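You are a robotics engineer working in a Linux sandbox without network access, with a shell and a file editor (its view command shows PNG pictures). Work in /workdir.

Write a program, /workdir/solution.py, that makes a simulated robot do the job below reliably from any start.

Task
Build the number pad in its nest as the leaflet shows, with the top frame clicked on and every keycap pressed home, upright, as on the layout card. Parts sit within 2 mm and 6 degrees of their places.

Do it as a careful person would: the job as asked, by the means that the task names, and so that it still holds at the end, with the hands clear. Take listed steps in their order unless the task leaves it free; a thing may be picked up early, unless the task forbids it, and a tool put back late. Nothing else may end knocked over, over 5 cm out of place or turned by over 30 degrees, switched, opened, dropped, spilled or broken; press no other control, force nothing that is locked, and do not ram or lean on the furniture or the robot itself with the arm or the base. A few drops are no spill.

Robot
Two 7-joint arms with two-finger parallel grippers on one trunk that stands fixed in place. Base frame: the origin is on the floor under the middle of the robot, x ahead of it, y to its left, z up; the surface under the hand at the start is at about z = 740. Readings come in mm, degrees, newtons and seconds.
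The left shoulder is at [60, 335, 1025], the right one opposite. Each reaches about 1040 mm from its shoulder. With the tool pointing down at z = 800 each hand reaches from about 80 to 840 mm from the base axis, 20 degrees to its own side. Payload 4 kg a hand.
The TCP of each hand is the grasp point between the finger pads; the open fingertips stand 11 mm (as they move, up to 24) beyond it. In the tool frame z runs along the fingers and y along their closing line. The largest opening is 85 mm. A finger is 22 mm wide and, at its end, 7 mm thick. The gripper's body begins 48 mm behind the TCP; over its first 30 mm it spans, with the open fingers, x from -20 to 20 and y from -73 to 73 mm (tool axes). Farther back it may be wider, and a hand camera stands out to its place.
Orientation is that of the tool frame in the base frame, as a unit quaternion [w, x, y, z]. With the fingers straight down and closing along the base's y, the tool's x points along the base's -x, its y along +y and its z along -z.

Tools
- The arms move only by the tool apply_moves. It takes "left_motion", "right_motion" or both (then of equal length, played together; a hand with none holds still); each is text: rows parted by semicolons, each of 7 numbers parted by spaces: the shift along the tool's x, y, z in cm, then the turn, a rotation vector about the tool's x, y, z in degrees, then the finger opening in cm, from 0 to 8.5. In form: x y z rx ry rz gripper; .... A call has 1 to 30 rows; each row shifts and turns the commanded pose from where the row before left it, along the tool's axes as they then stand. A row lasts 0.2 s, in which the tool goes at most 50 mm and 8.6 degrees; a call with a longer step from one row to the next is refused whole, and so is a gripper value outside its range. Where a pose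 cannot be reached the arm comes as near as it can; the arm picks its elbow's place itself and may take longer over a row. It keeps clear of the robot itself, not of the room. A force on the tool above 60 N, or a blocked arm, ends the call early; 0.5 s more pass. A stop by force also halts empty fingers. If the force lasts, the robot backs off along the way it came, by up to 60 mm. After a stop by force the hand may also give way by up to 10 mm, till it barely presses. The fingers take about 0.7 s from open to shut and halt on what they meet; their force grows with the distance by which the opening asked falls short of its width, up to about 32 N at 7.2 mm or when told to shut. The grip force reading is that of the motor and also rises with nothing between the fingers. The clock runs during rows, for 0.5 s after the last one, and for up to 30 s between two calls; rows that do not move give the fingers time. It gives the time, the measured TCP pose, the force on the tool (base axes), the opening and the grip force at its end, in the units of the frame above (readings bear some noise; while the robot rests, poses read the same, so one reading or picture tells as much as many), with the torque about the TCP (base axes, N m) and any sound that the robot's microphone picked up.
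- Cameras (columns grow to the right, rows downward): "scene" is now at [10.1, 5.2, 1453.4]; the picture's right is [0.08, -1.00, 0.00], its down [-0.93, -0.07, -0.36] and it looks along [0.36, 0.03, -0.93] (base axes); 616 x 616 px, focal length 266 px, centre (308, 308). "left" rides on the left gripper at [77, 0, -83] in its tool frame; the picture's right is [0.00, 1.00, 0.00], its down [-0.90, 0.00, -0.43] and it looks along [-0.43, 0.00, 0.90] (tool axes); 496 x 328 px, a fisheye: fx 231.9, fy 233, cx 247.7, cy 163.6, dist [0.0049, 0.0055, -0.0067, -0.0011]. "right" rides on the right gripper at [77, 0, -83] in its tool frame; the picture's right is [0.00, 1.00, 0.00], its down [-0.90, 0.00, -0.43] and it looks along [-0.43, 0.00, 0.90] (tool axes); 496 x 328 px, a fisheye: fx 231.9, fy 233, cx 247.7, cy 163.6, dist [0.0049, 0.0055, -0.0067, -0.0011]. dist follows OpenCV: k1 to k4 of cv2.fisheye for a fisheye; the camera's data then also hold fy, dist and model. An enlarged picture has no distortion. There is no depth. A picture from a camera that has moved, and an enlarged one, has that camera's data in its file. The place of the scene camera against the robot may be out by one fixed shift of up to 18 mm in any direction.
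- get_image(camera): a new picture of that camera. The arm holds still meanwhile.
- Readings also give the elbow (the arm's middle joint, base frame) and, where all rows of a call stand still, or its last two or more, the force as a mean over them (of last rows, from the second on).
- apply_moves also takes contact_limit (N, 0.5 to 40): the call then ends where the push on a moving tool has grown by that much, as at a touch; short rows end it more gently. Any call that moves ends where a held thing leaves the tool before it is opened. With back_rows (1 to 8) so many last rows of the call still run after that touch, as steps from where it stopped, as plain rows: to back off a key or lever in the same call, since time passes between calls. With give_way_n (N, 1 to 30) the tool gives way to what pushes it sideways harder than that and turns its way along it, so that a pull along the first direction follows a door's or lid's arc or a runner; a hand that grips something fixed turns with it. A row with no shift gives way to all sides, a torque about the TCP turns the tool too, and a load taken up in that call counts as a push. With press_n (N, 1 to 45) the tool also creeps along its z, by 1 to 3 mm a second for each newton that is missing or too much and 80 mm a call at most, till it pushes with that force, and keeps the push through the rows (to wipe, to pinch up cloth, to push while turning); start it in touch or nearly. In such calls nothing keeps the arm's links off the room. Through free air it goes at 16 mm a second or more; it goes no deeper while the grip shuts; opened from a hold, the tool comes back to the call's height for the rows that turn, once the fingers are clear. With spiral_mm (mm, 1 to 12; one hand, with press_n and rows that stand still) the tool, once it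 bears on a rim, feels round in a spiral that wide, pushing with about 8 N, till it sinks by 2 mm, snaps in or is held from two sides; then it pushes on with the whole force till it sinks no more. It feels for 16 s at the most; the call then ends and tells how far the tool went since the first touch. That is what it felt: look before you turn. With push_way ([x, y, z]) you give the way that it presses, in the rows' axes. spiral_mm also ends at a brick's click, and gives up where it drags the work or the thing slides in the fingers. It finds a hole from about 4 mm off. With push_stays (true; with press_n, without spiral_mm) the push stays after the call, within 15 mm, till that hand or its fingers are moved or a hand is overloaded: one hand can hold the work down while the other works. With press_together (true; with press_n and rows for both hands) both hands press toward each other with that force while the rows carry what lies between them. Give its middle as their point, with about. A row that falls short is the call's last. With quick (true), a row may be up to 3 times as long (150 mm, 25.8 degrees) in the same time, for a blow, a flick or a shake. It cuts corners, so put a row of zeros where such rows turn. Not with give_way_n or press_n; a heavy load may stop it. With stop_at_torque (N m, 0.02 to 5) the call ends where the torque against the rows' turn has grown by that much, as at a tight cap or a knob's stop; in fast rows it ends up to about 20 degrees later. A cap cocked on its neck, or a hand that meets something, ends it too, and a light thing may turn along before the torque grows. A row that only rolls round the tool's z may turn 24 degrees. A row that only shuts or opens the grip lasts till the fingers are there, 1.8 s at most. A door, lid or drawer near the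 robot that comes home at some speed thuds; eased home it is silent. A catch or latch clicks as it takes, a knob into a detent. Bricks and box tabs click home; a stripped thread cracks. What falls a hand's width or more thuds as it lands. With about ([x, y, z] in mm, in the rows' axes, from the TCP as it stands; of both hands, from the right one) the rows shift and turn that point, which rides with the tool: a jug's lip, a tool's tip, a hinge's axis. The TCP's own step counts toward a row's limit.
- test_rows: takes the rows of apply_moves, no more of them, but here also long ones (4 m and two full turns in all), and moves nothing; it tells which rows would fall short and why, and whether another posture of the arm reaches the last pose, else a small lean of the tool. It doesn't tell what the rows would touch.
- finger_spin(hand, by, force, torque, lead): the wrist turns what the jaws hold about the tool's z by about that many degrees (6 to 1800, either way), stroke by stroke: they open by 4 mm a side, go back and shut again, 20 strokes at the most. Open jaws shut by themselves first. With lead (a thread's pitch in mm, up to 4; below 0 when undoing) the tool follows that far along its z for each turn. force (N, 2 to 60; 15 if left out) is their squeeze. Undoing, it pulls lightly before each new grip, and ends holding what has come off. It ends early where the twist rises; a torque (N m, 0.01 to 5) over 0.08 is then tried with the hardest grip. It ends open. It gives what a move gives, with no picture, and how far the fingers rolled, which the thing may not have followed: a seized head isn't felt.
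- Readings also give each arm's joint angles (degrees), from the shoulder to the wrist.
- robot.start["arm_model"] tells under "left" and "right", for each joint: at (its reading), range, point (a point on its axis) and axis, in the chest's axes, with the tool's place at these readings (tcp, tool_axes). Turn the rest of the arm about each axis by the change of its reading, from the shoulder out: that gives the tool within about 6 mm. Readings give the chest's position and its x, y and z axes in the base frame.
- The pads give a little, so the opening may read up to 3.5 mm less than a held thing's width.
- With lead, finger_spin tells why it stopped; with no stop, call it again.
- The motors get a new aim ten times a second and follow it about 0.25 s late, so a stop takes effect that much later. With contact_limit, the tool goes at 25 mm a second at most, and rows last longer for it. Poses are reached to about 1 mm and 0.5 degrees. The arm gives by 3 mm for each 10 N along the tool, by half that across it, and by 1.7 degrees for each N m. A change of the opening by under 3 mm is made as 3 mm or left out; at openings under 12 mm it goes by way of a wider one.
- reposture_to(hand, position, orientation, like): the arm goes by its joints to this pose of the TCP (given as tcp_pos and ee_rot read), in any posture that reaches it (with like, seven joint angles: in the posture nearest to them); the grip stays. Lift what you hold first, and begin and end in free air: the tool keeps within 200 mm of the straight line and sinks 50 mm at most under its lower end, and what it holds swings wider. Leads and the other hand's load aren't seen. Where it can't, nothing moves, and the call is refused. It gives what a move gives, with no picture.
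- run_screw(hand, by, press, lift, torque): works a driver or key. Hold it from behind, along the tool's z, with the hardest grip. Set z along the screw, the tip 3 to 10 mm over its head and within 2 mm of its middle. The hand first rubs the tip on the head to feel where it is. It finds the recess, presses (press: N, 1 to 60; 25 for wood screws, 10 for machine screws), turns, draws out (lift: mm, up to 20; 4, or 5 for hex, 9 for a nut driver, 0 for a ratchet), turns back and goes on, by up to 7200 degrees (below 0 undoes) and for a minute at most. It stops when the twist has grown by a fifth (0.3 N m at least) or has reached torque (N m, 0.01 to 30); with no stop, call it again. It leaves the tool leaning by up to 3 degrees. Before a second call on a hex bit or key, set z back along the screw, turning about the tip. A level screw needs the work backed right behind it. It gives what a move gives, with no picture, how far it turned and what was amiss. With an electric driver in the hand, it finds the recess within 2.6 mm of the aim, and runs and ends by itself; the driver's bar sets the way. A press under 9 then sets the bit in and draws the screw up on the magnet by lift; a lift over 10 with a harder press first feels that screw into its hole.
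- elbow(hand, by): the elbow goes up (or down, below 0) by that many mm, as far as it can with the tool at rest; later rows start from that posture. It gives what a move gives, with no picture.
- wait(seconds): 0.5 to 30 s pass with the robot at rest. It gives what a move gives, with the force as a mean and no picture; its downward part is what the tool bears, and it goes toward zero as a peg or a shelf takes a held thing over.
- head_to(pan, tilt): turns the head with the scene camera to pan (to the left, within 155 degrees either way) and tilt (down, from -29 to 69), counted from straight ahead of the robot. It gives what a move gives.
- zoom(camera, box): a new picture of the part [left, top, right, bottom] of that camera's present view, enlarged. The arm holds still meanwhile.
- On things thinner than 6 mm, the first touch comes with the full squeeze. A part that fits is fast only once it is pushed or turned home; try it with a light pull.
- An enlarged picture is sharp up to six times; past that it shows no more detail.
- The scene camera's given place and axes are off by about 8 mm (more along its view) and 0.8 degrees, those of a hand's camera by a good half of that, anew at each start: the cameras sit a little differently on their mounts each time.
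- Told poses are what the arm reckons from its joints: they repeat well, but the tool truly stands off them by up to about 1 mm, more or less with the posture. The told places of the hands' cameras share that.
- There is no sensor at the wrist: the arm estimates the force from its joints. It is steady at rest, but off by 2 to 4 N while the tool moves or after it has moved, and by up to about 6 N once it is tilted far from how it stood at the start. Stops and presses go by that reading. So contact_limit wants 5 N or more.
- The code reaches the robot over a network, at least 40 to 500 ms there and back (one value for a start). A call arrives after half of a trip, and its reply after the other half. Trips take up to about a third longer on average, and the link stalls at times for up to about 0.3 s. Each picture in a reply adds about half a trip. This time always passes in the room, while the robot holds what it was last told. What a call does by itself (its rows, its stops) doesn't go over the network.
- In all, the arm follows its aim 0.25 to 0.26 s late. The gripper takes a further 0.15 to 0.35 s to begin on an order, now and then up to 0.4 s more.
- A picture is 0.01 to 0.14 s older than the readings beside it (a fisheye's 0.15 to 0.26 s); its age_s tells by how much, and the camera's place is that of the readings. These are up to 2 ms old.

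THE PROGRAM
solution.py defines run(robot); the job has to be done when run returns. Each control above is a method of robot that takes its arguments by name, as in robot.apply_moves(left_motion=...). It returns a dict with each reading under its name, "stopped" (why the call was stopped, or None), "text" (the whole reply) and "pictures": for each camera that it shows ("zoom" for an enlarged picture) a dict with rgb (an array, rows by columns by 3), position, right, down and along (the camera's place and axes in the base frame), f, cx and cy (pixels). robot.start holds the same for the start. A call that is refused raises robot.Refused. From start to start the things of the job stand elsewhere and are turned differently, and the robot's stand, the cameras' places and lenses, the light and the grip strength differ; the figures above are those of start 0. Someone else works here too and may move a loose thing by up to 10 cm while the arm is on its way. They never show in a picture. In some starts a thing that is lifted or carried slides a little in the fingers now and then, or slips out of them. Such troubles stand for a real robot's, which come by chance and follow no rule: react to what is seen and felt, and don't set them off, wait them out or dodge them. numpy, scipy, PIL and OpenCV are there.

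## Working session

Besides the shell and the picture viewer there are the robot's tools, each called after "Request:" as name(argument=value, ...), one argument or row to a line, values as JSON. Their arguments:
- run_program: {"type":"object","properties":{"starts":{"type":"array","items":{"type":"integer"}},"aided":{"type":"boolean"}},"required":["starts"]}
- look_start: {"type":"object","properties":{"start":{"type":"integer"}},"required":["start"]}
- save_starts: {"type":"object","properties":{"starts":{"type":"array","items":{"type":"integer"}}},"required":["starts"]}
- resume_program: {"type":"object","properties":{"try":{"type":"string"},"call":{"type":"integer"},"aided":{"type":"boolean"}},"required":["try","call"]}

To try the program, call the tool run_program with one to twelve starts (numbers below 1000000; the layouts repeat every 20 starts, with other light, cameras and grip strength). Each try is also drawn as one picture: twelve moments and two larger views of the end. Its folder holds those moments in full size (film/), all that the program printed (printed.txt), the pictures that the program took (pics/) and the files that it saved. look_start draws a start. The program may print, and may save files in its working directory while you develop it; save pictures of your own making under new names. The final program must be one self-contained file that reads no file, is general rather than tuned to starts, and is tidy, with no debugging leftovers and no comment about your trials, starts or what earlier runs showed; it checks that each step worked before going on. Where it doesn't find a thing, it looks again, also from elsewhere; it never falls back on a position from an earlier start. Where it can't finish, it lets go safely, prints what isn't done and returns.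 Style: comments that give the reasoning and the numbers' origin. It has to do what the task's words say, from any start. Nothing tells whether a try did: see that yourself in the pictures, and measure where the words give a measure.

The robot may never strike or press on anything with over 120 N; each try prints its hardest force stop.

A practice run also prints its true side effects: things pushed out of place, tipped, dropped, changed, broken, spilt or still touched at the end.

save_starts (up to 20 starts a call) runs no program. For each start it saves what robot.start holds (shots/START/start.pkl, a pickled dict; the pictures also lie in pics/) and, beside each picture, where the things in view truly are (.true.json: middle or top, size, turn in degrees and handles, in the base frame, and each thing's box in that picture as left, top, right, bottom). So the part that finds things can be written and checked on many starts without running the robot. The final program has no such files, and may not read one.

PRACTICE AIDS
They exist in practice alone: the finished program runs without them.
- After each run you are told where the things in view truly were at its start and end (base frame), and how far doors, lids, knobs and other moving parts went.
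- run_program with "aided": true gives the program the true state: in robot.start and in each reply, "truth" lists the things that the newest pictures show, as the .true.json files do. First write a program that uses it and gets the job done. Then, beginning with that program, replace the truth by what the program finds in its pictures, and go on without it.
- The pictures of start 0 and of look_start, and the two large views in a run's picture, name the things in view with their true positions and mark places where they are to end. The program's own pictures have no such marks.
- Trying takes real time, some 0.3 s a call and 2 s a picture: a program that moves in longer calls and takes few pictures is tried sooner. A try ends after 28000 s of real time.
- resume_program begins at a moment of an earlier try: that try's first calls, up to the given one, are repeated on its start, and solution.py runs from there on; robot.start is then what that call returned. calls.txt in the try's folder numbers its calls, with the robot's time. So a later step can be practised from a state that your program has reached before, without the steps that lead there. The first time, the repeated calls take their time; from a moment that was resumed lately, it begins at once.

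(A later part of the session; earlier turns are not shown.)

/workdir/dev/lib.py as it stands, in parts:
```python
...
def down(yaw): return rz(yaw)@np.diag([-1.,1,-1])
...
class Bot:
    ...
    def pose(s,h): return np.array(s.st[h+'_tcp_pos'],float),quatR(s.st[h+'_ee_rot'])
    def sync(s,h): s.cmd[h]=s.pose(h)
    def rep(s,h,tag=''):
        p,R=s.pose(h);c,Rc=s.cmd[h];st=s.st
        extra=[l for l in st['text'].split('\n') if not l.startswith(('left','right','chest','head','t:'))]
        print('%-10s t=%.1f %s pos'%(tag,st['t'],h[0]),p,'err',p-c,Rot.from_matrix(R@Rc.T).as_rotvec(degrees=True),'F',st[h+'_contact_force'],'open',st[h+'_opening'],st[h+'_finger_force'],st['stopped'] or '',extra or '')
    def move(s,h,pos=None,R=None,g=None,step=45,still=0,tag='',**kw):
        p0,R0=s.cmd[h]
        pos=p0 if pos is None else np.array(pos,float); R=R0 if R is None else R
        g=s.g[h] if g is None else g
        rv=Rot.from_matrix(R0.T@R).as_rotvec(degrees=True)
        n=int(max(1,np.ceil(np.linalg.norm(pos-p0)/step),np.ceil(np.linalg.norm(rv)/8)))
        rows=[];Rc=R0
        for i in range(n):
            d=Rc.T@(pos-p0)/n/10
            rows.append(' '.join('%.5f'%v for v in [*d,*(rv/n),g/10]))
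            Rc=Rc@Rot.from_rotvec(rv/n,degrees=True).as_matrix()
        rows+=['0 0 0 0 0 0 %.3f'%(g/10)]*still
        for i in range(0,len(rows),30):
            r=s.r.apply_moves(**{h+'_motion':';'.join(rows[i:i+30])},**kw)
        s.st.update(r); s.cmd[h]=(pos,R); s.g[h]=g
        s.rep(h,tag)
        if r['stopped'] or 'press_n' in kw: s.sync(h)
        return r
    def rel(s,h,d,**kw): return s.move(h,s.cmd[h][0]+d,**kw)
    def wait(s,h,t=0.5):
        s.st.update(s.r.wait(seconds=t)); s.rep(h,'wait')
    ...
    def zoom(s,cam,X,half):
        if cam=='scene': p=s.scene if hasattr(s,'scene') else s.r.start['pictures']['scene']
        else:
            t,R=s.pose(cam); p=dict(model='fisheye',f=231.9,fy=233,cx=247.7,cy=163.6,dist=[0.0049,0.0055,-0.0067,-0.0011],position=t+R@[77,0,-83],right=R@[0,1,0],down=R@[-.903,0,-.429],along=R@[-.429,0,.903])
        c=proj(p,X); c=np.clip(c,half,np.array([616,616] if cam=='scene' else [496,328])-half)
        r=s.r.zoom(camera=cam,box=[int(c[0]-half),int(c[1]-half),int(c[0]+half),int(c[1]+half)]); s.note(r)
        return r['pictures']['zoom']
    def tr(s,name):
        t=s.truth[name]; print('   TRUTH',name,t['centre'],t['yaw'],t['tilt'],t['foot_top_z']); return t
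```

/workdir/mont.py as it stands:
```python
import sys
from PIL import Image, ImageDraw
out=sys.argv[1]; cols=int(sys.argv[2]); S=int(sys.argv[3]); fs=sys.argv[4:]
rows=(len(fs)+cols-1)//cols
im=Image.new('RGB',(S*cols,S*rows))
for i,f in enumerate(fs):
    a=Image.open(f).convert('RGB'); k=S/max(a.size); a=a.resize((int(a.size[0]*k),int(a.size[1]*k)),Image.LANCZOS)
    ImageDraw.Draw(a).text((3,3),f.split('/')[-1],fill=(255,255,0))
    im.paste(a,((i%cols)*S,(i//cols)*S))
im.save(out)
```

View /workdir/pics/a.png

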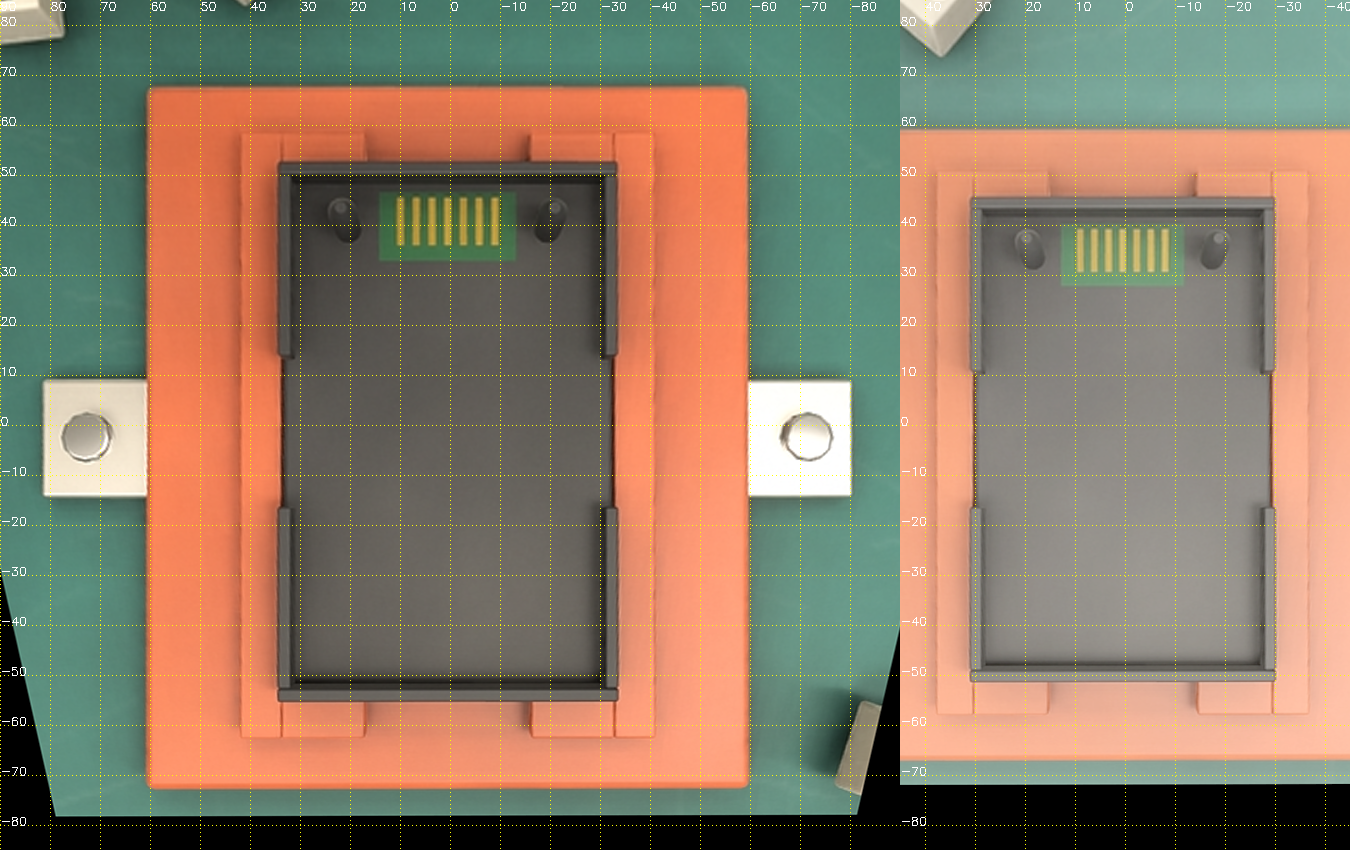

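```bash
cd /workdir; python3 - <<'EOF'
s=open('dev/lib.py').read()
s=s.replace("""        extra=[l for l in st['text'].split('\\n') if not l.startswith(('left','right','chest','head','t:'))]""","""        extra=[l[:150] for l in st['text'].split('\\n') if not l.startswith(('left_','right_','chest','head','t:','stopped','left joints','right joints'))]""")
s=s.replace("st['stopped'] or '',extra or '')","'j7',st[h+'_joint angles'][6],(st['stopped'] or '')[:60],extra or '')")
s=s.replace("if r['stopped'] or 'press_n' in kw: s.sync(h)","if r['stopped'] or 'press_n' in kw or np.linalg.norm(s.pose(h)[0]-pos)>4: s.sync(h)")
open('dev/lib.py','w').write(s)
EOF
cat > dev/e3.py <<'EOF'
def tip(g): return float(np.interp(g,[0,18,30,57,70,85],[23.7,24,23.5,19.5,16.1,11]))
def run(robot):
    b=Bot(robot)
    b.move('right',[330,-400,1000],down(0))
    C=np.array([410,25,758.])
    print(robot.test_rows(left_motion='0 0 0 0 0 90 8')); print(robot.test_rows(left_motion='-60 0 0 0 0 0 8')['text'])
    for nm,w,g,zt in [('green membrane',57,55,755.5),('blue dome sheet',57,55,755.5),('top frame',63,55,759)]:
        t=b.truth[nm]; M=np.array(t['centre']); 
        b.move('left',M*[1,1,0]+[0,0,850],down(t['yaw']+90),g=w+12,still=2)
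        b.zoom('left',M,100)
        b.move('left',M*[1,1,0]+[0,0,zt+tip(w)],step=15,still=2)
        b.move('left',g=g,still=4,tag='grip')
        b.rel('left',[0,0,35],step=10,still=1)
        b.zoom('left',b.pose('left')[0]+[-15,0,-20],164); b.tr(nm)
        b.move('left',C*[1,1,0]+[0,0,800],down(0),step=25,still=2)
        b.zoom('left',b.pose('left')[0]+[-15,0,-20],164); b.tr(nm)
        b.rel('left',[0,0,-35],step=2,contact_limit=6,tag='set'); b.wait('left')
        b.zoom('left',b.pose('left')[0]+[-15,0,-20],164); b.tr(nm)
        b.move('left',g=w+10,still=3)
        b.rel('left',[0,0,60],still=1)
        b.zoom('left',C,120); b.tr(nm); b.tr('bottom case')
    b.move('left',g=0,still=4)
    b.move('left',C*[1,1,0]+[0,0,800],step=20)
    b.rel('left',[0,0,-20],step=2,contact_limit=6,tag='touch')
    for i in range(8):
        b.rel('left',[0,0,-1.5],still=3,tag='push')
    b.rel('left',[0,0,60],g=60,still=3)
    b.zoom('left',C,120); b.tr(nm); b.tr('bottom case')
EOF
cat dev/lib.py dev/e3.py > solution.py
```

```text
(no output)
```

Request:
run_program(
  starts=[0],
  aided=true,
)

```text
start 0: the program ran to its end; ended at 99 s after 58 calls; force stops 0; side effects: none; picture: runs/006_start0/film.png
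truly, at the start (base frame, mm): green membrane middle [378.0, 255.0, 757.0], turned -73.0 degrees; blue dome sheet middle [404.0, 170.0, 759.0], turned -73.0 degrees; top frame middle [353.0, 339.0, 761.0], turned -73.0 degrees; seven keycap middle [306.0, -148.0, 749.0], turned -71.0 degrees; eight keycap middle [347.0, -63.0, 749.0], turned 72.0 degrees; nine keycap middle [508.0, 66.0, 749.0], turned 140.0 degrees; four keycap middle [277.0, -225.0, 749.0], turned -160.0 degrees; five keycap middle [299.0, -2.0, 749.0], turned 108.0 degrees; six keycap middle [508.0, -313.0, 749.0], turned 91.0 degrees; one keycap middle [553.0, -93.0, 749.0], turned 171.0 degrees; two keycap middle [540.0, -145.0, 749.0], turned 114.0 degrees; three keycap middle [500.0, -171.0, 749.0], turned 121.0 degrees; zero keycap middle [497.0, 111.0, 749.0], turned -83.0 degrees; delete keycap middle [326.0, -353.0, 749.0], turned -156.0 degrees; enter keycap middle [285.0, -352.0, 749.0], turned -146.0 degrees; keycap carrier middle [410.0, -190.0, 745.0], turned -90.0 degrees
truly, at the end (base frame, mm): green membrane middle [378.0, 255.0, 757.0], turned -73.0 degrees; blue dome sheet middle [411.0, 25.0, 757.0], turned -90.0 degrees; top frame middle [410.0, 25.0, 766.0], turned -90.0 degrees; seven keycap middle [306.0, -148.0, 749.0], turned -71.0 degrees; eight keycap middle [347.0, -63.0, 749.0], turned 72.0 degrees; nine keycap middle [508.0, 66.0, 749.0], turned 140.0 degrees; four keycap middle [277.0, -225.0, 749.0], turned -160.0 degrees; five keycap middle [299.0, -2.0, 749.0], turned 108.0 degrees; six keycap middle [508.0, -313.0, 749.0], turned 91.0 degrees; one keycap middle [553.0, -93.0, 749.0], turned 171.0 degrees; two keycap middle [540.0, -145.0, 749.0], turned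 114.0 degrees; three keycap middle [500.0, -171.0, 749.0], turned 121.0 degrees; zero keycap middle [497.0, 111.0, 749.0], turned -83.0 degrees; delete keycap middle [326.0, -353.0, 749.0], turned -156.0 degrees; enter keycap middle [285.0, -352.0, 749.0], turned -146.0 degrees; bottom case middle [410.0, 25.0, 758.0], turned -90.0 degrees
9.0]
set        t=70.5 l pos [409.8  25.1 782.9] err [-0.2  0.1 17.9] [ 0.11 -0.11  0.  ] F [1.2, 1.1, 1.0] open 62.8 30.9 j7 125.1 stopped in row 12 (left hand): the force on the tool changed 
wait       t=71.9 l pos [409.8  25.  782.9] err [ 0.  -0.1  0. ] [0. 0. 0.] F [1.3, 0.9, 1.0] open 62.8 30.5 j7 125.1  
   TRUTH top frame [410.0, 25.0, 767.0] -90.0 0 [762.0, 772.0]
           t=74.6 l pos [409.8  25.  782.9] err [ 0.  -0.1  0. ] [0. 0. 0.] F [1.3, 0.8, 0.3] open 72.9 0.1 j7 125.1  
           t=76.1 l pos [409.7  25.2 842.9] err [-0.1  0.1  0. ] [ 0.    0.   -0.11] F [1.5, -1.0, 0.2] open 72.9 0.0 j7 126.6  
   TRUTH top frame [410.0, 25.0, 767.0] -90.0 0 [762.0, 771.0]
   TRUTH bottom case [410.0, 25.0, 758.0] -90.0 0 [748.0, 768.0]
           t=79.3 l pos [409.6  25.1 842.5] err [-0.2  0.  -0.4] [ 0.    0.   -0.11] F [1.6, -0.9, 0.2] open 0.0 23.3 j7 126.6  
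           t=80.7 l pos [409.   25.1 799.4] err [-1.   0.1 -0.6] [ 0.    0.11 -0.11] F [1.7, 0.6, -0.3] open 0.0 23.6 j7 124.7  
touch      t=82.7 l pos [409.7  24.6 795.2] err [-0.3 -0.4 15.2] [-0.    0.11  0.  ] F [1.4, 0.3, 0.6] open 0.0 21.9 j7 124.5 stopped in row 5 (left hand): the force on the tool changed  
push       t=84.3 l pos [409.8  24.4 795.1] err [ 0.1 -0.2  1.4] [ 0.   -0.11 -0.  ] F [0.9, 0.6, 3.6] open 0.0 22.1 j7 124.5  
push       t=86.1 l pos [410.   24.2 795. ] err [ 0.3 -0.4  2.8] [ 0.   -0.11 -0.  ] F [0.5, 1.0, 5.9] open 0.0 22.1 j7 124.5  
push       t=87.8 l pos [410.1  24.2 795. ] err [ 0.4 -0.4  4.3] [-0.11 -0.11 -0.11] F [0.1, 0.4, 7.5] open 0.0 22.2 j7 124.5  
push       t=89.5 l pos [410.1  24.1 794.9] err [ 0.  -0.1  1.4] [-0.   -0.    0.11] F [-0.9, 1.1, 11.5] open 0.0 21.7 j7 124.5  
push       t=91.2 l pos [410.2  24.  794.7] err [ 0.1 -0.2  2.7] [-0.   -0.    0.11] F [-1.3, 1.5, 13.6] open 0.0 21.8 j7 124.4  
push       t=92.9 l pos [410.2  23.7 794.6] err [ 0.1 -0.5  4.1] [-0.   -0.11  0.11] F [-2.2, 2.2, 17.6] open 0.0 21.6 j7 124.3  
push       t=94.6 l pos [410.2  23.6 794.5] err [ 0.  -0.1  1.4] [-0.    0.    0.11] F [-2.6, 2.8, 19.5] open 0.0 22.2 j7 124.3  
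push       t=96.3 l pos [409.8  23.8 793.6] err [-0.4  0.1  2. ] [0.   0.11 0.  ] F [-2.9, 3.4, 21.3] open 0.0 22.0 j7 124.4  ['heard: snap']
           t=98.2 l pos [410.2  24.4 843.2] err [ 0.   0.7 -8.4] [0.11 0.34 0.  ] F [0.5, -0.4, -0.5] open 60.5 0.1 j7 125.7  
   TRUTH top frame [410.0, 25.0, 766.0] -90.0 0 [761.0, 770.0]
   TRUTH bottom case [410.0, 25.0, 758.0] -90.0 0 [748.0, 768.0]
```

```bash
cd /workdir; D=$(ls -d runs/* | tail -1); cut -c1-420 $D/printed.txt | sed 's/  */ /g' | head -64; P=$D/pics;  python3 mont.py pics/a.png 5 320 $P/*zoom.png
```

```text
 t=3.3 r pos [ 330.1 -399.2 999.8] err [ 0.1 0.8 -0.2] [ 0.34 -0.11 0. ] F [-0.3, 0.1, 0.9] open 85.3 0.0 j7 173.1 
{'stopped': None, 'text': 'left hand would fall short: row 1 (row 1: joint 6, 7 at its end (1 is at the shoulder); short by 2.0 mm and 11.0 degrees; another posture of the arm reaches the last pose)', 'left hand would fall short': 'row 1 (row 1: joint 6, 7 at its end (1 is at the shoulder); short by 2.0 mm and 11.0 degrees; another posture of the arm reaches the last pose)', 'truth': [{'name': 'green membrane', 'cent
left hand would fall short: row 1 (row 1: joint 6 at its end (1 is at the shoulder); short by 356.0 mm and 0.0 degrees; no clear posture reaches the last pose from here)
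 t=6.5 l pos [377.8 255.2 849.9] err [-0.2 0.2 -0.1] [ 0.21 0.15 -0.09] F [0.6, 0.1, -1.5] open 69.3 0.1 j7 137.9 
 t=9.3 l pos [378.1 255.1 775.4] err [0.1 0.1 0.4] [ 0.21 0.15 -0.09] F [1.1, 0.2, -0.6] open 69.3 0.0 j7 131.4 
grip t=11.6 l pos [378.3 254.9 776.2] err [ 0.3 -0.1 1.2] [ 0.11 0.02 -0.09] F [1.3, 0.5, 1.7] open 55.6 0.8 j7 131.6 
 t=13.5 l pos [378.7 255.2 810.2] err [0.7 0.2 0.2] [ 0.23 0.03 -0.09] F [0.2, -0.5, -0.5] open 55.2 0.1 j7 135.3 
 TRUTH green membrane [378.0, 255.0, 757.0] -73.0 0 [757.0, 758.0]
 t=17.3 l pos [409.8 25.3 800. ] err [-0.2 0.3 0. ] [ 0.23 0. -0.11] F [0.3, 0.1, 0.3] open 55.2 0.1 j7 124.2 
 TRUTH green membrane [378.0, 255.0, 757.0] -73.0 0 [757.0, 758.0]
set t=22.3 l pos [410.3 25. 774.8] err [0.3 0. 9.8] [ 0.11 0. -0.11] F [0.4, -0.3, 1.3] open 55.2 0.1 j7 123.2 stopped in row 17 (left hand): the force on the tool changed 
wait t=23.7 l pos [410.3 25. 774.8] err [0. 0. 0.] [0. 0. 0.] F [0.3, -0.3, 0.6] open 55.2 0.1 j7 123.1 
 TRUTH green membrane [378.0, 255.0, 757.0] -73.0 0 [757.0, 758.0]
 t=26.7 l pos [410.3 25. 774.8] err [0. 0. 0.] [0. 0. 0.] F [0.4, -0.6, -0.3] open 67.2 0.0 j7 123.1 
 t=28.2 l pos [410.3 25.2 835.2] err [0. 0.2 0.4] [0. 0. 0.] F [1.9, 1.0, -0.8] open 67.2 0.0 j7 124.9 
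 TRUTH green membrane [378.0, 255.0, 757.0] -73.0 0 [757.0, 758.0]
 TRUTH bottom case [410.0, 25.0, 758.0] -90.0 0 [748.0, 768.0]
 t=30.8 l pos [403.4 170.4 849.9] err [-0.6 0.4 -0.1] [-0.32 -0.16 0.02] F [1.3, -0.6, -2.2] open 70.3 0.1 j7 127.5 
 t=33.7 l pos [403.4 170.8 774.1] err [-0.6 0.8 -0.9] [-0.34 -0.05 0.02] F [1.5, -0.3, -0.5] open 70.3 0.1 j7 123.1 
grip t=36.3 l pos [403.5 170.7 774.5] err [-0.5 0.7 -0.5] [-0.34 -0.05 0.02] F [1.4, -0.3, 0.0] open 53.5 1.4 j7 123.1 
 t=38.1 l pos [403.6 170.6 810.2] err [-0.4 0.6 0.2] [-0.32 -0.16 0.02] F [1.6, -0.7, -0.8] open 53.5 1.0 j7 124.5 
 TRUTH blue dome sheet [403.0, 171.0, 794.0] -73.0 0 [792.0, 797.0]
 t=41.2 l pos [409.5 25.5 799.8] err [-0.5 0.5 -0.2] [-0.11 -0.11 0.11] F [0.8, -0.6, -1.7] open 53.5 1.2 j7 123.9 
 TRUTH blue dome sheet [409.0, 26.0, 784.0] -90.0 0 [782.0, 787.0]
set t=45.9 l pos [410.1 25.5 775.1] err [ 0.1 0.5 10.1] [-0.11 -0.11 0.11] F [0.0, -0.9, -0.6] open 53.5 1.9 j7 122.9 stopped in row 16 (left hand): the force on the tool changed 
wait t=47.2 l pos [410.1 25.5 775.2] err [0. 0. 0.1] [0. 0. 0.] F [-0.3, -0.6, -1.4] open 53.5 1.1 j7 122.9 
 TRUTH blue dome sheet [409.0, 26.0, 763.0] -90.0 8 [755.0, 772.0]
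 t=49.9 l pos [410.1 25.5 775.2] err [0. 0. 0.1] [0. 0. 0.] F [-0.1, -0.4, -1.6] open 67.6 0.1 j7 122.9 
 t=51.4 l pos [409.7 25.6 835.3] err [-0.4 0.1 0.2] [-0.11 -0. -0. ] F [0.4, -1.4, -0.8] open 67.6 0.1 j7 124.6 
 TRUTH blue dome sheet [410.0, 26.0, 757.0] -90.0 0 [755.0, 759.0]
 TRUTH bottom case [410.0, 25.0, 758.0] -90.0 0 [748.0, 768.0]
 t=54.9 l pos [352.8 338.4 850.8] err [-0.2 -0.6 0.8] [ 0.15 -0.21 -0.09] F [0.6, -1.1, 0.2] open 75.6 0.1 j7 153.3 
 t=57.7 l pos [352.5 338.6 777.2] err [-0.5 -0.4 0.27] [ 0.11 0.02 -0.09] F [0.8, -0.7, -0.3] open 75.6 0.0 j7 145.6 
grip t=60.0 l pos [352.5 338.6 777.6] err [-0.5 -0.4 0.67] [ 0.11 0.02 -0.09] F [0.8, -0.7, -0.2] open 62.8 30.4 j7 145.6 
 t=62.0 l pos [352.6 338.8 812.6] err [-0.4 -0.2 0.67] [ 0.11 0.02 -0.09] F [1.2, 0.4, -0.6] open 62.8 31.6 j7 150.1 
 TRUTH top frame [353.0, 339.0, 797.0] -73.0 0 [792.0, 801.0]
 t=66.7 l pos [409.1 25.3 800.4] err [-0.9 0.3 0.4] [ 0.11 -0.11 0. ] F [1.8, -0.6, -1.6] open 62.8 31.4 j7 125.7 
 TRUTH top frame [410.0, 26.0, 785.0] -90.0 0 [780.0, 789.0]
set t=70.5 l pos [409.8 25.1 782.9] err [-0.2 0.1 17.9] [ 0.11 -0.11 0. ] F [1.2, 1.1, 1.0] open 62.8 30.9 j7 125.1 stopped in row 12 (left hand): the force on the tool changed 
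wait t=71.9 l pos [409.8 25. 782.9] err [ 0. -0.1 0. ] [0. 0. 0.] F [1.3, 0.9, 1.0] open 62.8 30.5 j7 125.1 
 TRUTH top frame [410.0, 25.0, 767.0] -90.0 0 [762.0, 772.0]
 t=74.6 l pos [409.8 25. 782.9] err [ 0. -0.1 0. ] [0. 0. 0.] F [1.3, 0.8, 0.3] open 72.9 0.1 j7 125.1 
 t=76.1 l pos [409.7 25.2 842.9] err [-0.1 0.1 0. ] [ 0. 0. -0.11] F [1.5, -1.0, 0.2] open 72.9 0.0 j7 126.6 
 TRUTH top frame [410.0, 25.0, 767.0] -90.0 0 [762.0, 771.0]
 TRUTH bottom case [410.0, 25.0, 758.0] -90.0 0 [748.0, 768.0]
 t=79.3 l pos [409.6 25.1 842.5] err [-0.2 0. -0.4] [ 0. 0. -0.11] F [1.6, -0.9, 0.2] open 0.0 23.3 j7 126.6 
 t=80.7 l pos [409. 25.1 799.4] err [-1. 0.1 -0.6] [ 0. 0.11 -0.11] F [1.7, 0.6, -0.3] open 0.0 23.6 j7 124.7 
touch t=82.7 l pos [409.7 24.6 795.2] err [-0.3 -0.4 15.2] [-0. 0.11 0. ] F [1.4, 0.3, 0.6] open 0.0 21.9 j7 124.5 stopped in row 5 (left hand): the force on the tool changed 
push t=84.3 l pos [409.8 24.4 795.1] err [ 0.1 -0.2 1.4] [ 0. -0.11 -0. ] F [0.9, 0.6, 3.6] open 0.0 22.1 j7 124.5 
push t=86.1 l pos [410. 24.2 795. ] err [ 0.3 -0.4 2.8] [ 0. -0.11 -0. ] F [0.5, 1.0, 5.9] open 0.0 22.1 j7 124.5 
push t=87.8 l pos [410.1 24.2 795. ] err [ 0.4 -0.4 4.3] [-0.11 -0.11 -0.11] F [0.1, 0.4, 7.5] open 0.0 22.2 j7 124.5 
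push t=89.5 l pos [410.1 24.1 794.9] err [ 0. -0.1 1.4] [-0. -0. 0.11] F [-0.9, 1.1, 11.5] open 0.0 21.7 j7 124.5 
push t=91.2 l pos [410.2 24. 794.7] err [ 0.1 -0.2 2.7] [-0. -0. 0.11] F [-1.3, 1.5, 13.6] open 0.0 21.8 j7 124.4 
push t=92.9 l pos [410.2 23.7 794.6] err [ 0.1 -0.5 4.1] [-0. -0.11 0.11] F [-2.2, 2.2, 17.6] open 0.0 21.6 j7 124.3 
push t=94.6 l pos [410.2 23.6 794.5] err [ 0. -0.1 1.4] [-0. 0. 0.11] F [-2.6, 2.8, 19.5] open 0.0 22.2 j7 124.3 
push t=96.3 l pos [409.8 23.8 793.6] err [-0.4 0.1 2. ] [0. 0.11 0. ] F [-2.9, 3.4, 21.3] open 0.0 22.0 j7 124.4 ['heard: snap']
 t=98.2 l pos [410.2 24.4 843.2] err [ 0. 0.7 -8.4] [0.11 0.34 0. ] F [0.5, -0.4, -0.5] open 60.5 0.1 j7 125.7 
 TRUTH top frame [410.0, 25.0, 766.0] -90.0 0 [761.0, 770.0]
 TRUTH bottom case [410.0, 25.0, 758.0] -90.0 0 [748.0, 768.0]
```

View /workdir/pics/a.png

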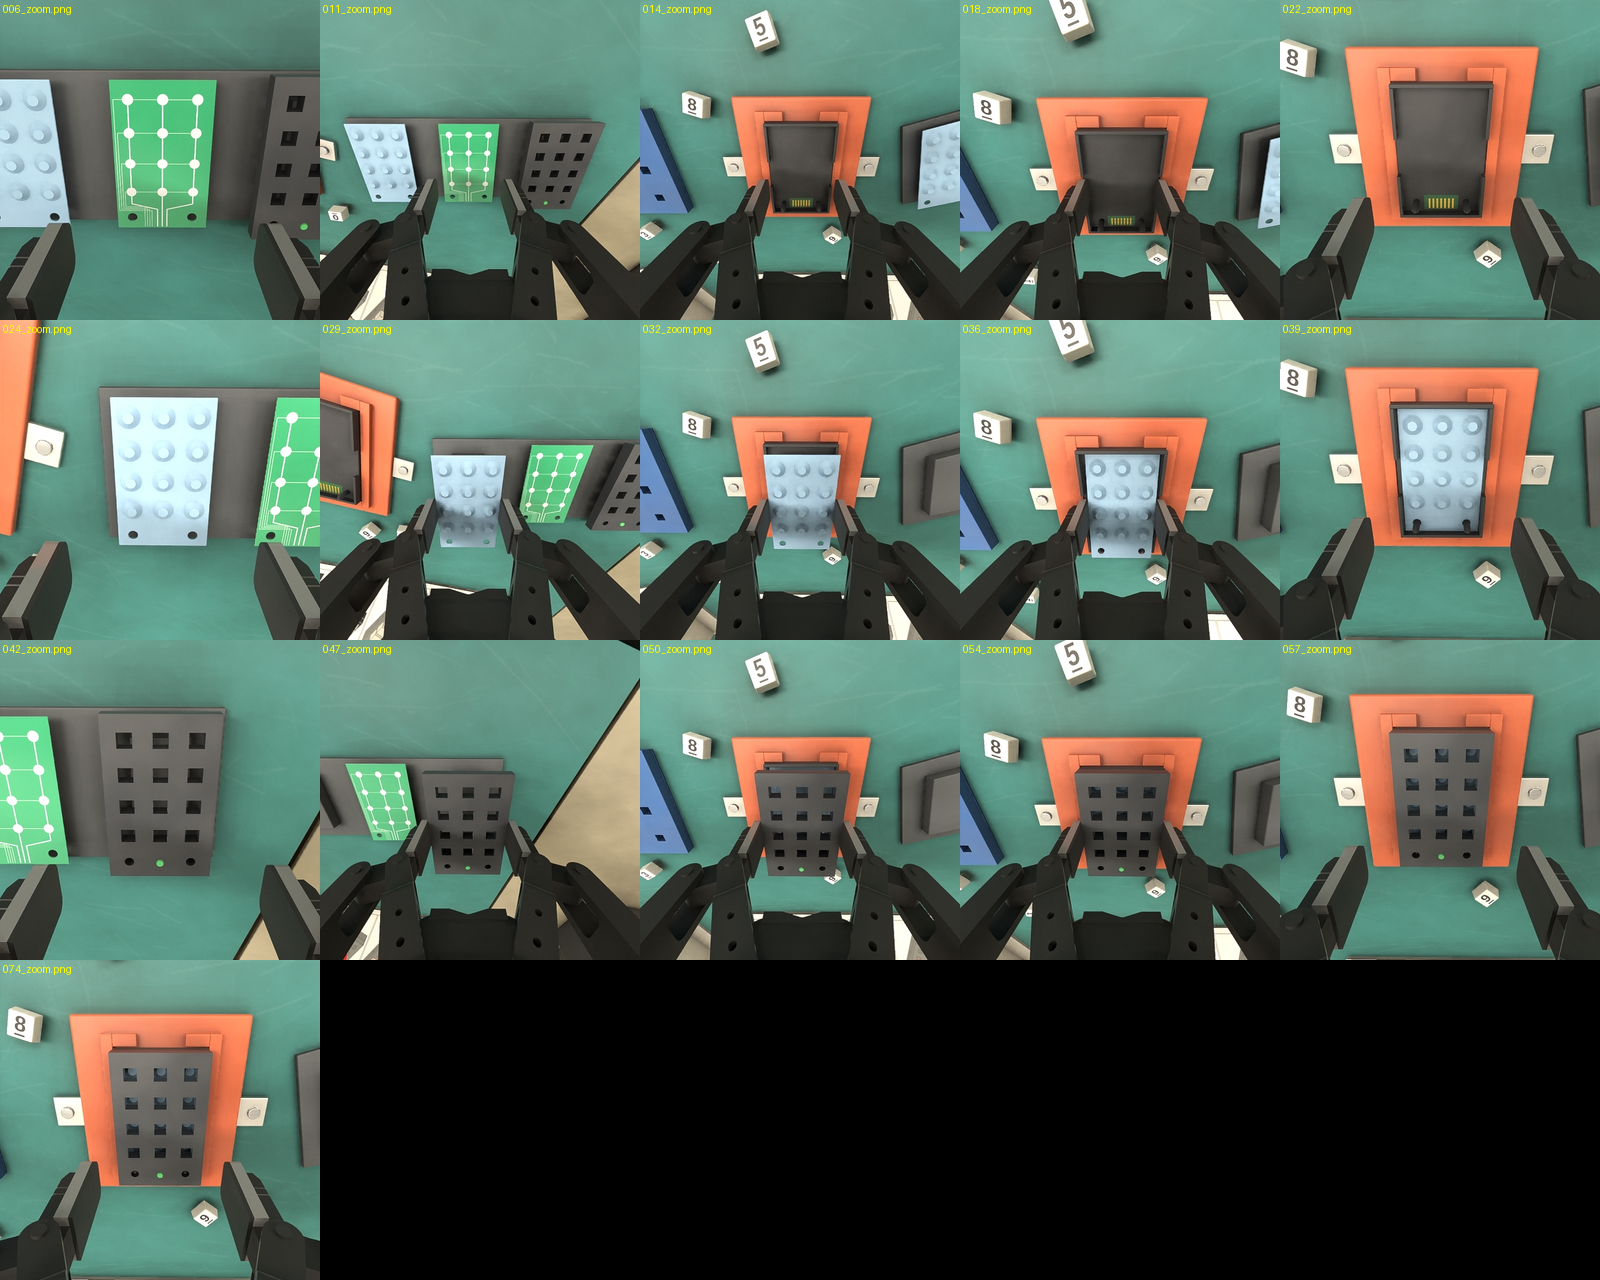

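```bash
cd /workdir
cat > dev/e4.py <<'EOF'
def tip(g): return float(np.interp(g,[0,18,30,57,70,85],[23.7,24,23.5,19.5,16.1,11]))
def run(robot):
    b=Bot(robot)
    C=np.array([410,25,758.])
    for nm,w,gs,zt in [('green membrane',57,[57,54,51],754.5),('blue dome sheet',57,[54,51],754.5),('top frame',63,[55],759)]:
        t=b.truth[nm]; M=np.array(t['centre']); 
        b.move('left',M*[1,1,0]+[0,0,810],down(t['yaw']+90),g=w+8)
        b.move('left',M*[1,1,0]+[0,0,zt+tip(w)],step=15,still=2)
        for g in gs:
            b.move('left',g=g,still=3,tag='grip')
            if nm[0]=='g': b.zoom('left',b.pose('left')[0]+[0,0,-20],80)
        b.rel('left',[0,0,25],step=10)
        b.move('left',C*[1,1,0]+[0.3,-0.2,800],down(0),step=25,still=2)
        b.zoom('left',b.pose('left')[0]+[-15,0,-20],130); b.tr(nm)
        b.rel('left',[0,0,-35],step=3,contact_limit=6,tag='set')
        b.move('left',g=w+10,still=2)
        b.rel('left',[0,0,50],still=1)
        b.zoom('left',C,120); b.tr(nm)
    b.move('left',C*[1,1,0]+[0,0,797],step=10,g=0,still=2)
    b.move('left',still=20,press_n=30,tag='press')
    b.rel('left',[0,0,30],g=30)
    for nm,u,v,depth in [('zero keycap',-38,19,4),('nine keycap',-38,0,3)]:
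        t=b.truth[nm]; c=np.array(t['centre']); yaw=(t['yaw']+45)%90-45
        if yaw<-10: yaw+=90
        b.move('left',[c[0],c[1],810],down(yaw),g=30)
        b.move('left',[c[0],c[1],757.5+24-depth],step=10,still=1)
        b.move('left',g=5,still=3,tag='grip')
        b.rel('left',[0,0,40],step=10)
        b.move('left',[410+u,25+v,812],down(0),still=2)
        b.zoom('left',b.pose('left')[0]+[0,0,-30],70); b.tr(nm)
        b.rel('left',[0,0,-20],step=2,contact_limit=6,tag='set')
        b.zoom('left',b.pose('left')[0]+[0,0,-30],70); b.tr(nm)
        b.move('left',g=26,still=2)
        b.rel('left',[0,0,12],step=6)
        b.zoom('left',b.pose('left')[0]+[0,0,-30],70); b.tr(nm)
        b.move('left',g=0,still=3)
        b.rel('left',[0,0,-20],step=2,contact_limit=6,tag='touch')
        for f in (6,10,15,20,25):
            b.move('left',still=8,press_n=f,tag='press%d'%f)
        b.rel('left',[0,0,25],g=40,still=1)
        b.zoom('left',C,110); b.tr(nm)
EOF
cat dev/lib.py dev/e4.py > solution.py
```

```text
(no output)
```

Request:
run_program(
  starts=[0,20],
  aided=true,
)

```text
start 0: the program ran to its end; ended at 149 s after 79 calls; force stops 0; side effects: none; picture: runs/007_start0/film.png
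truly, at the start (base frame, mm): green membrane middle [378.0, 255.0, 757.0], turned -73.0 degrees; blue dome sheet middle [404.0, 170.0, 759.0], turned -73.0 degrees; top frame middle [353.0, 339.0, 761.0], turned -73.0 degrees; seven keycap middle [306.0, -148.0, 749.0], turned -71.0 degrees; eight keycap middle [347.0, -63.0, 749.0], turned 72.0 degrees; nine keycap middle [508.0, 66.0, 749.0], turned 140.0 degrees; four keycap middle [277.0, -225.0, 749.0], turned -160.0 degrees; five keycap middle [299.0, -2.0, 749.0], turned 108.0 degrees; six keycap middle [508.0, -313.0, 749.0], turned 91.0 degrees; one keycap middle [553.0, -93.0, 749.0], turned 171.0 degrees; two keycap middle [540.0, -145.0, 749.0], turned 114.0 degrees; three keycap middle [500.0, -171.0, 749.0], turned 121.0 degrees; zero keycap middle [497.0, 111.0, 749.0], turned -83.0 degrees; delete keycap middle [326.0, -353.0, 749.0], turned -156.0 degrees; enter keycap middle [285.0, -352.0, 749.0], turned -146.0 degrees; keycap carrier middle [410.0, -190.0, 745.0], turned -90.0 degrees
truly, at the end (base frame, mm): green membrane middle [377.0, 259.0, 757.0], turned -73.0 degrees; blue dome sheet middle [410.0, 25.0, 757.0], turned -90.0 degrees; top frame middle [410.0, 25.0, 766.0], turned -90.0 degrees; seven keycap middle [306.0, -148.0, 749.0], turned -71.0 degrees; eight keycap middle [347.0, -63.0, 749.0], turned 72.0 degrees; nine keycap middle [374.0, 25.0, 772.0], turned 90.0 degrees; four keycap middle [277.0, -225.0, 749.0], turned -160.0 degrees; five keycap middle [299.0, -2.0, 749.0], turned 108.0 degrees; six keycap middle [508.0, -313.0, 749.0], turned 91.0 degrees; one keycap middle [553.0, -93.0, 749.0], turned 171.0 degrees; two keycap middle [540.0, -145.0, 749.0], turned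 114.0 degrees; three keycap middle [500.0, -171.0, 749.0], turned 121.0 degrees; zero keycap middle [374.0, 44.0, 773.0], turned -90.0 degrees; delete keycap middle [326.0, -353.0, 749.0], turned -156.0 degrees; enter keycap middle [285.0, -352.0, 749.0], turned -146.0 degrees; bottom case middle [410.0, 25.0, 758.0], turned -90.0 degrees
  TRUTH zero keycap [374.0, 44.0, 772.0] -90.0 0 [763.0, 781.0]
           t=112.8 l pos [508.3  65.7 810.4] err [ 0.3 -0.3  0.4] [0.01 0.26 0.05] F [2.0, 0.1, -0.8] open 30.0 0.1 j7 92.8  
           t=114.7 l pos [507.5  66.  778.6] err [-0.5  0.   0.1] [-0.05  0.1  -0.1 ] F [1.7, 0.5, -0.2] open 30.0 0.1 j7 93.4  
grip       t=117.0 l pos [507.6  65.9 779. ] err [-0.4 -0.1  0.5] [-0.05  0.1  -0.1 ] F [1.6, 0.6, 0.1] open 15.5 27.1 j7 93.4  
           t=118.7 l pos [507.9  66.2 819. ] err [-0.1  0.2  0.5] [-0.05  0.1  -0.1 ] F [1.4, -0.8, -1.0] open 15.5 26.6 j7 93.7  
           t=121.4 l pos [371.5  24.6 812.5] err [-0.5 -0.4  0.5] [ 0.   -0.11  0.23] F [0.2, 0.2, 0.2] open 15.5 27.3 j7 117.5  ['heard: pop']
   TRUTH nine keycap [372.0, 25.0, 782.0] 90.0 2 [773.0, 791.0]
set        t=124.3 l pos [372.3  24.4 805.8] err [ 0.3 -0.6 13.8] [ 0.11 -0.11  0.34] F [0.7, 1.3, 2.9] open 15.5 27.3 j7 117.0 stopped in row 7 (left hand): the force on the tool changed  
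   TRUTH nine keycap [373.0, 24.0, 775.0] 90.0 2 [766.0, 784.0]
           t=126.7 l pos [372.2  24.4 805.7] err [-0.1  0.  -0.1] [0. 0. 0.] F [0.6, 0.4, 0.7] open 26.5 0.1 j7 117.0  
           t=128.1 l pos [372.1  24.5 817.4] err [-0.2  0.1 -0.4] [ 0.   -0.11 -0.11] F [0.9, 0.4, 0.7] open 26.5 0.0 j7 117.5  
   TRUTH nine keycap [373.0, 26.0, 772.0] 90.0 0 [763.0, 781.0]
           t=131.0 l pos [372.   24.5 817.1] err [-0.3  0.1 -0.7] [0. 0. 0.] F [0.8, 0.3, 0.7] open 0.0 22.8 j7 117.5  
touch      t=133.7 l pos [372.5  24.  804.5] err [ 0.2 -0.4  6.7] [ 0.    0.   -0.11] F [2.0, 0.7, 1.8] open 0.0 22.0 j7 116.7 stopped in row 9 (left hand): the force on the tool changed  
press6     t=136.4 l pos [372.5  24.  804.1] err [ 0.   0.  -0.4] [-0.11 -0.11 -0.  ] F [1.1, 0.1, 6.6] open 0.0 21.9 j7 116.6  
press10    t=139.1 l pos [372.7  23.7 804. ] err [ 0.2 -0.3 -0.1] [ 0.   -0.11 -0.  ] F [2.0, 0.6, 9.0] open 0.0 21.9 j7 116.4  
press15    t=141.8 l pos [372.8  23.1 803.7] err [ 0.1 -0.6 -0.3] [0. 0. 0.] F [1.3, 1.4, 15.0] open 0.0 22.2 j7 116.4  
press20    t=144.4 l pos [373.3  22.7 803.4] err [ 0.5 -0.4 -0.3] [-0.23 -0.12 -0.  ] F [0.0, 1.6, 20.9] open 0.0 22.3 j7 116.4  
press25    t=147.1 l pos [373.3  22.3 803.4] err [ 0.  -0.4  0. ] [ 0.   -0.11  0.  ] F [0.6, 2.7, 24.8] open 0.0 22.4 j7 116.2  
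           t=148.3 l pos [371.7  24.4 815.4] err [ -1.6   2.1 -13. ] [-0.    0.46 -0.  ] F [2.0, -0.5, -1.0] open 39.9 0.0 j7 117.1  
   TRUTH nine keycap [374.0, 25.0, 772.0] 90.0 0 [763.0, 781.0]

start 20: the program ran to its end; ended at 130 s after 79 calls; force stops 0; side effects: none; picture: runs/007_start20/film.png
truly, at the start (base frame, mm): green membrane middle [378.0, 255.0, 757.0], turned -73.0 degrees; blue dome sheet middle [404.0, 170.0, 759.0], turned -73.0 degrees; top frame middle [353.0, 339.0, 761.0], turned -73.0 degrees; seven keycap middle [306.0, -148.0, 749.0], turned -71.0 degrees; eight keycap middle [347.0, -63.0, 749.0], turned 72.0 degrees; nine keycap middle [508.0, 66.0, 749.0], turned 140.0 degrees; four keycap middle [277.0, -225.0, 749.0], turned -160.0 degrees; five keycap middle [299.0, -2.0, 749.0], turned 108.0 degrees; six keycap middle [508.0, -313.0, 749.0], turned 91.0 degrees; one keycap middle [553.0, -93.0, 749.0], turned 171.0 degrees; two keycap middle [540.0, -145.0, 749.0], turned 114.0 degrees; three keycap middle [500.0, -171.0, 749.0], turned 121.0 degrees; zero keycap middle [497.0, 111.0, 749.0], turned -83.0 degrees; delete keycap middle [326.0, -353.0, 749.0], turned -156.0 degrees; enter keycap middle [285.0, -352.0, 749.0], turned -146.0 degrees; key layout card middle [704.0, -240.0, 873.0], turned -70.0 degrees
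truly, at the end (base frame, mm): green membrane middle [378.0, 257.0, 757.0], turned -73.0 degrees; blue dome sheet middle [410.0, 24.0, 757.0], turned -90.0 degrees; top frame middle [410.0, 25.0, 766.0], turned -90.0 degrees; seven keycap middle [306.0, -148.0, 749.0], turned -71.0 degrees; eight keycap middle [347.0, -63.0, 749.0], turned 72.0 degrees; nine keycap middle [374.0, 24.0, 772.0], turned 90.0 degrees; four keycap middle [277.0, -225.0, 749.0], turned -160.0 degrees; five keycap middle [299.0, -2.0, 749.0], turned 108.0 degrees; six keycap middle [508.0, -313.0, 749.0], turned 91.0 degrees; one keycap middle [553.0, -93.0, 749.0], turned 171.0 degrees; two keycap middle [540.0, -145.0, 749.0], turned 114.0 degrees; three keycap middle [500.0, -171.0, 749.0], turned 121.0 degrees; zero keycap middle [374.0, 44.0, 772.0], turned -90.0 degrees; delete keycap middle [326.0, -353.0, 749.0], turned -156.0 degrees; enter keycap middle [285.0, -352.0, 749.0], turned -146.0 degrees; bottom case middle [410.0, 25.0, 758.0], turned -90.0 degrees
 [0.5, 1.1, -0.2] open 40.2 0.1 j7 117.7  
   TRUTH zero keycap [374.0, 44.0, 772.0] -90.0 0 [763.0, 781.0]
           t=98.0 l pos [508.3  65.8 809.5] err [ 0.3 -0.2 -0.5] [0.06 0.15 0.05] F [1.2, 0.4, 0.7] open 30.0 0.0 j7 91.8  
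           t=99.7 l pos [507.7  66.4 777.8] err [-0.3  0.4 -0.7] [ 0.   0.  -0.1] F [0.1, 0.7, 1.4] open 30.0 0.1 j7 92.2  
grip       t=101.7 l pos [507.8  66.4 778.1] err [-0.2  0.4 -0.4] [ 0.   0.  -0.1] F [0.2, 0.7, 1.6] open 16.0 34.8 j7 92.2  
           t=103.2 l pos [507.6  65.7 818. ] err [-0.4 -0.3 -0.5] [ 0.   0.  -0.1] F [1.5, 1.2, -0.9] open 16.0 34.6 j7 92.5  
           t=105.8 l pos [372.2  25.3 811.6] err [ 0.2  0.3 -0.4] [ 0.    0.11 -0.23] F [0.3, 1.6, 0.9] open 16.0 35.0 j7 117.1  
   TRUTH nine keycap [372.0, 25.0, 782.0] 90.0 1 [773.0, 791.0]
set        t=107.6 l pos [371.7  24.9 807.9] err [-0.3 -0.1 15.9] [ 0.    0.11 -0.11] F [1.1, 2.2, 1.5] open 16.0 34.8 j7 116.7 stopped in row 4 (left hand): the force on the tool changed  
   TRUTH nine keycap [372.0, 25.0, 778.0] 90.0 1 [770.0, 787.0]
           t=109.6 l pos [371.7  24.9 807.9] err [0. 0. 0.] [0. 0. 0.] F [0.7, 2.1, 1.2] open 25.7 0.1 j7 116.7  
           t=110.8 l pos [372.   25.2 819.6] err [ 0.3  0.3 -0.3] [0. 0. 0.] F [0.3, 1.2, 0.3] open 25.7 0.1 j7 117.3  
   TRUTH nine keycap [373.0, 25.0, 772.0] 90.0 0 [763.0, 781.0]
           t=113.1 l pos [371.7  25.2 819.4] err [ 0.   0.3 -0.5] [0. 0. 0.] F [0.3, 1.2, 0.3] open 0.0 31.8 j7 117.3  
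touch      t=115.9 l pos [372.1  24.6 804.4] err [ 0.4 -0.3  4.5] [0. 0. 0.] F [0.6, 0.5, 2.6] open 0.0 30.0 j7 116.3 stopped in row 10 (left hand): the force on the tool changed 
press6     t=118.4 l pos [372.5  24.5 804.1] err [ 0.4 -0.1 -0.3] [-0.   -0.11 -0.  ] F [0.6, 0.4, 5.7] open 0.0 30.1 j7 116.3  
press10    t=120.9 l pos [372.4  24.5 803.9] err [-0.1  0.  -0.2] [-0.11 -0.11 -0.11] F [0.7, 0.3, 9.6] open 0.0 30.2 j7 116.1  
press15    t=123.4 l pos [372.6  24.1 803.5] err [ 0.2 -0.4 -0.4] [-0.   -0.11  0.  ] F [-0.2, 1.4, 15.4] open 0.0 29.9 j7 116.0  
press20    t=125.8 l pos [373.   23.8 803.3] err [ 0.4 -0.3 -0.2] [-0.   -0.11  0.  ] F [-0.9, 2.3, 19.9] open 0.0 29.6 j7 116.0  
press25    t=128.3 l pos [373.5  23.9 803.2] err [ 0.5  0.1 -0.1] [-0.11  0.   -0.  ] F [-2.0, 2.3, 25.5] open 0.0 29.5 j7 116.0  
           t=129.4 l pos [372.1  25.2 816.7] err [ -1.4   1.3 -11.5] [0.11 0.11 0.  ] F [0.5, 0.7, -1.6] open 40.2 0.0 j7 116.5  
   TRUTH nine keycap [374.0, 24.0, 772.0] 90.0 0 [763.0, 781.0]
```

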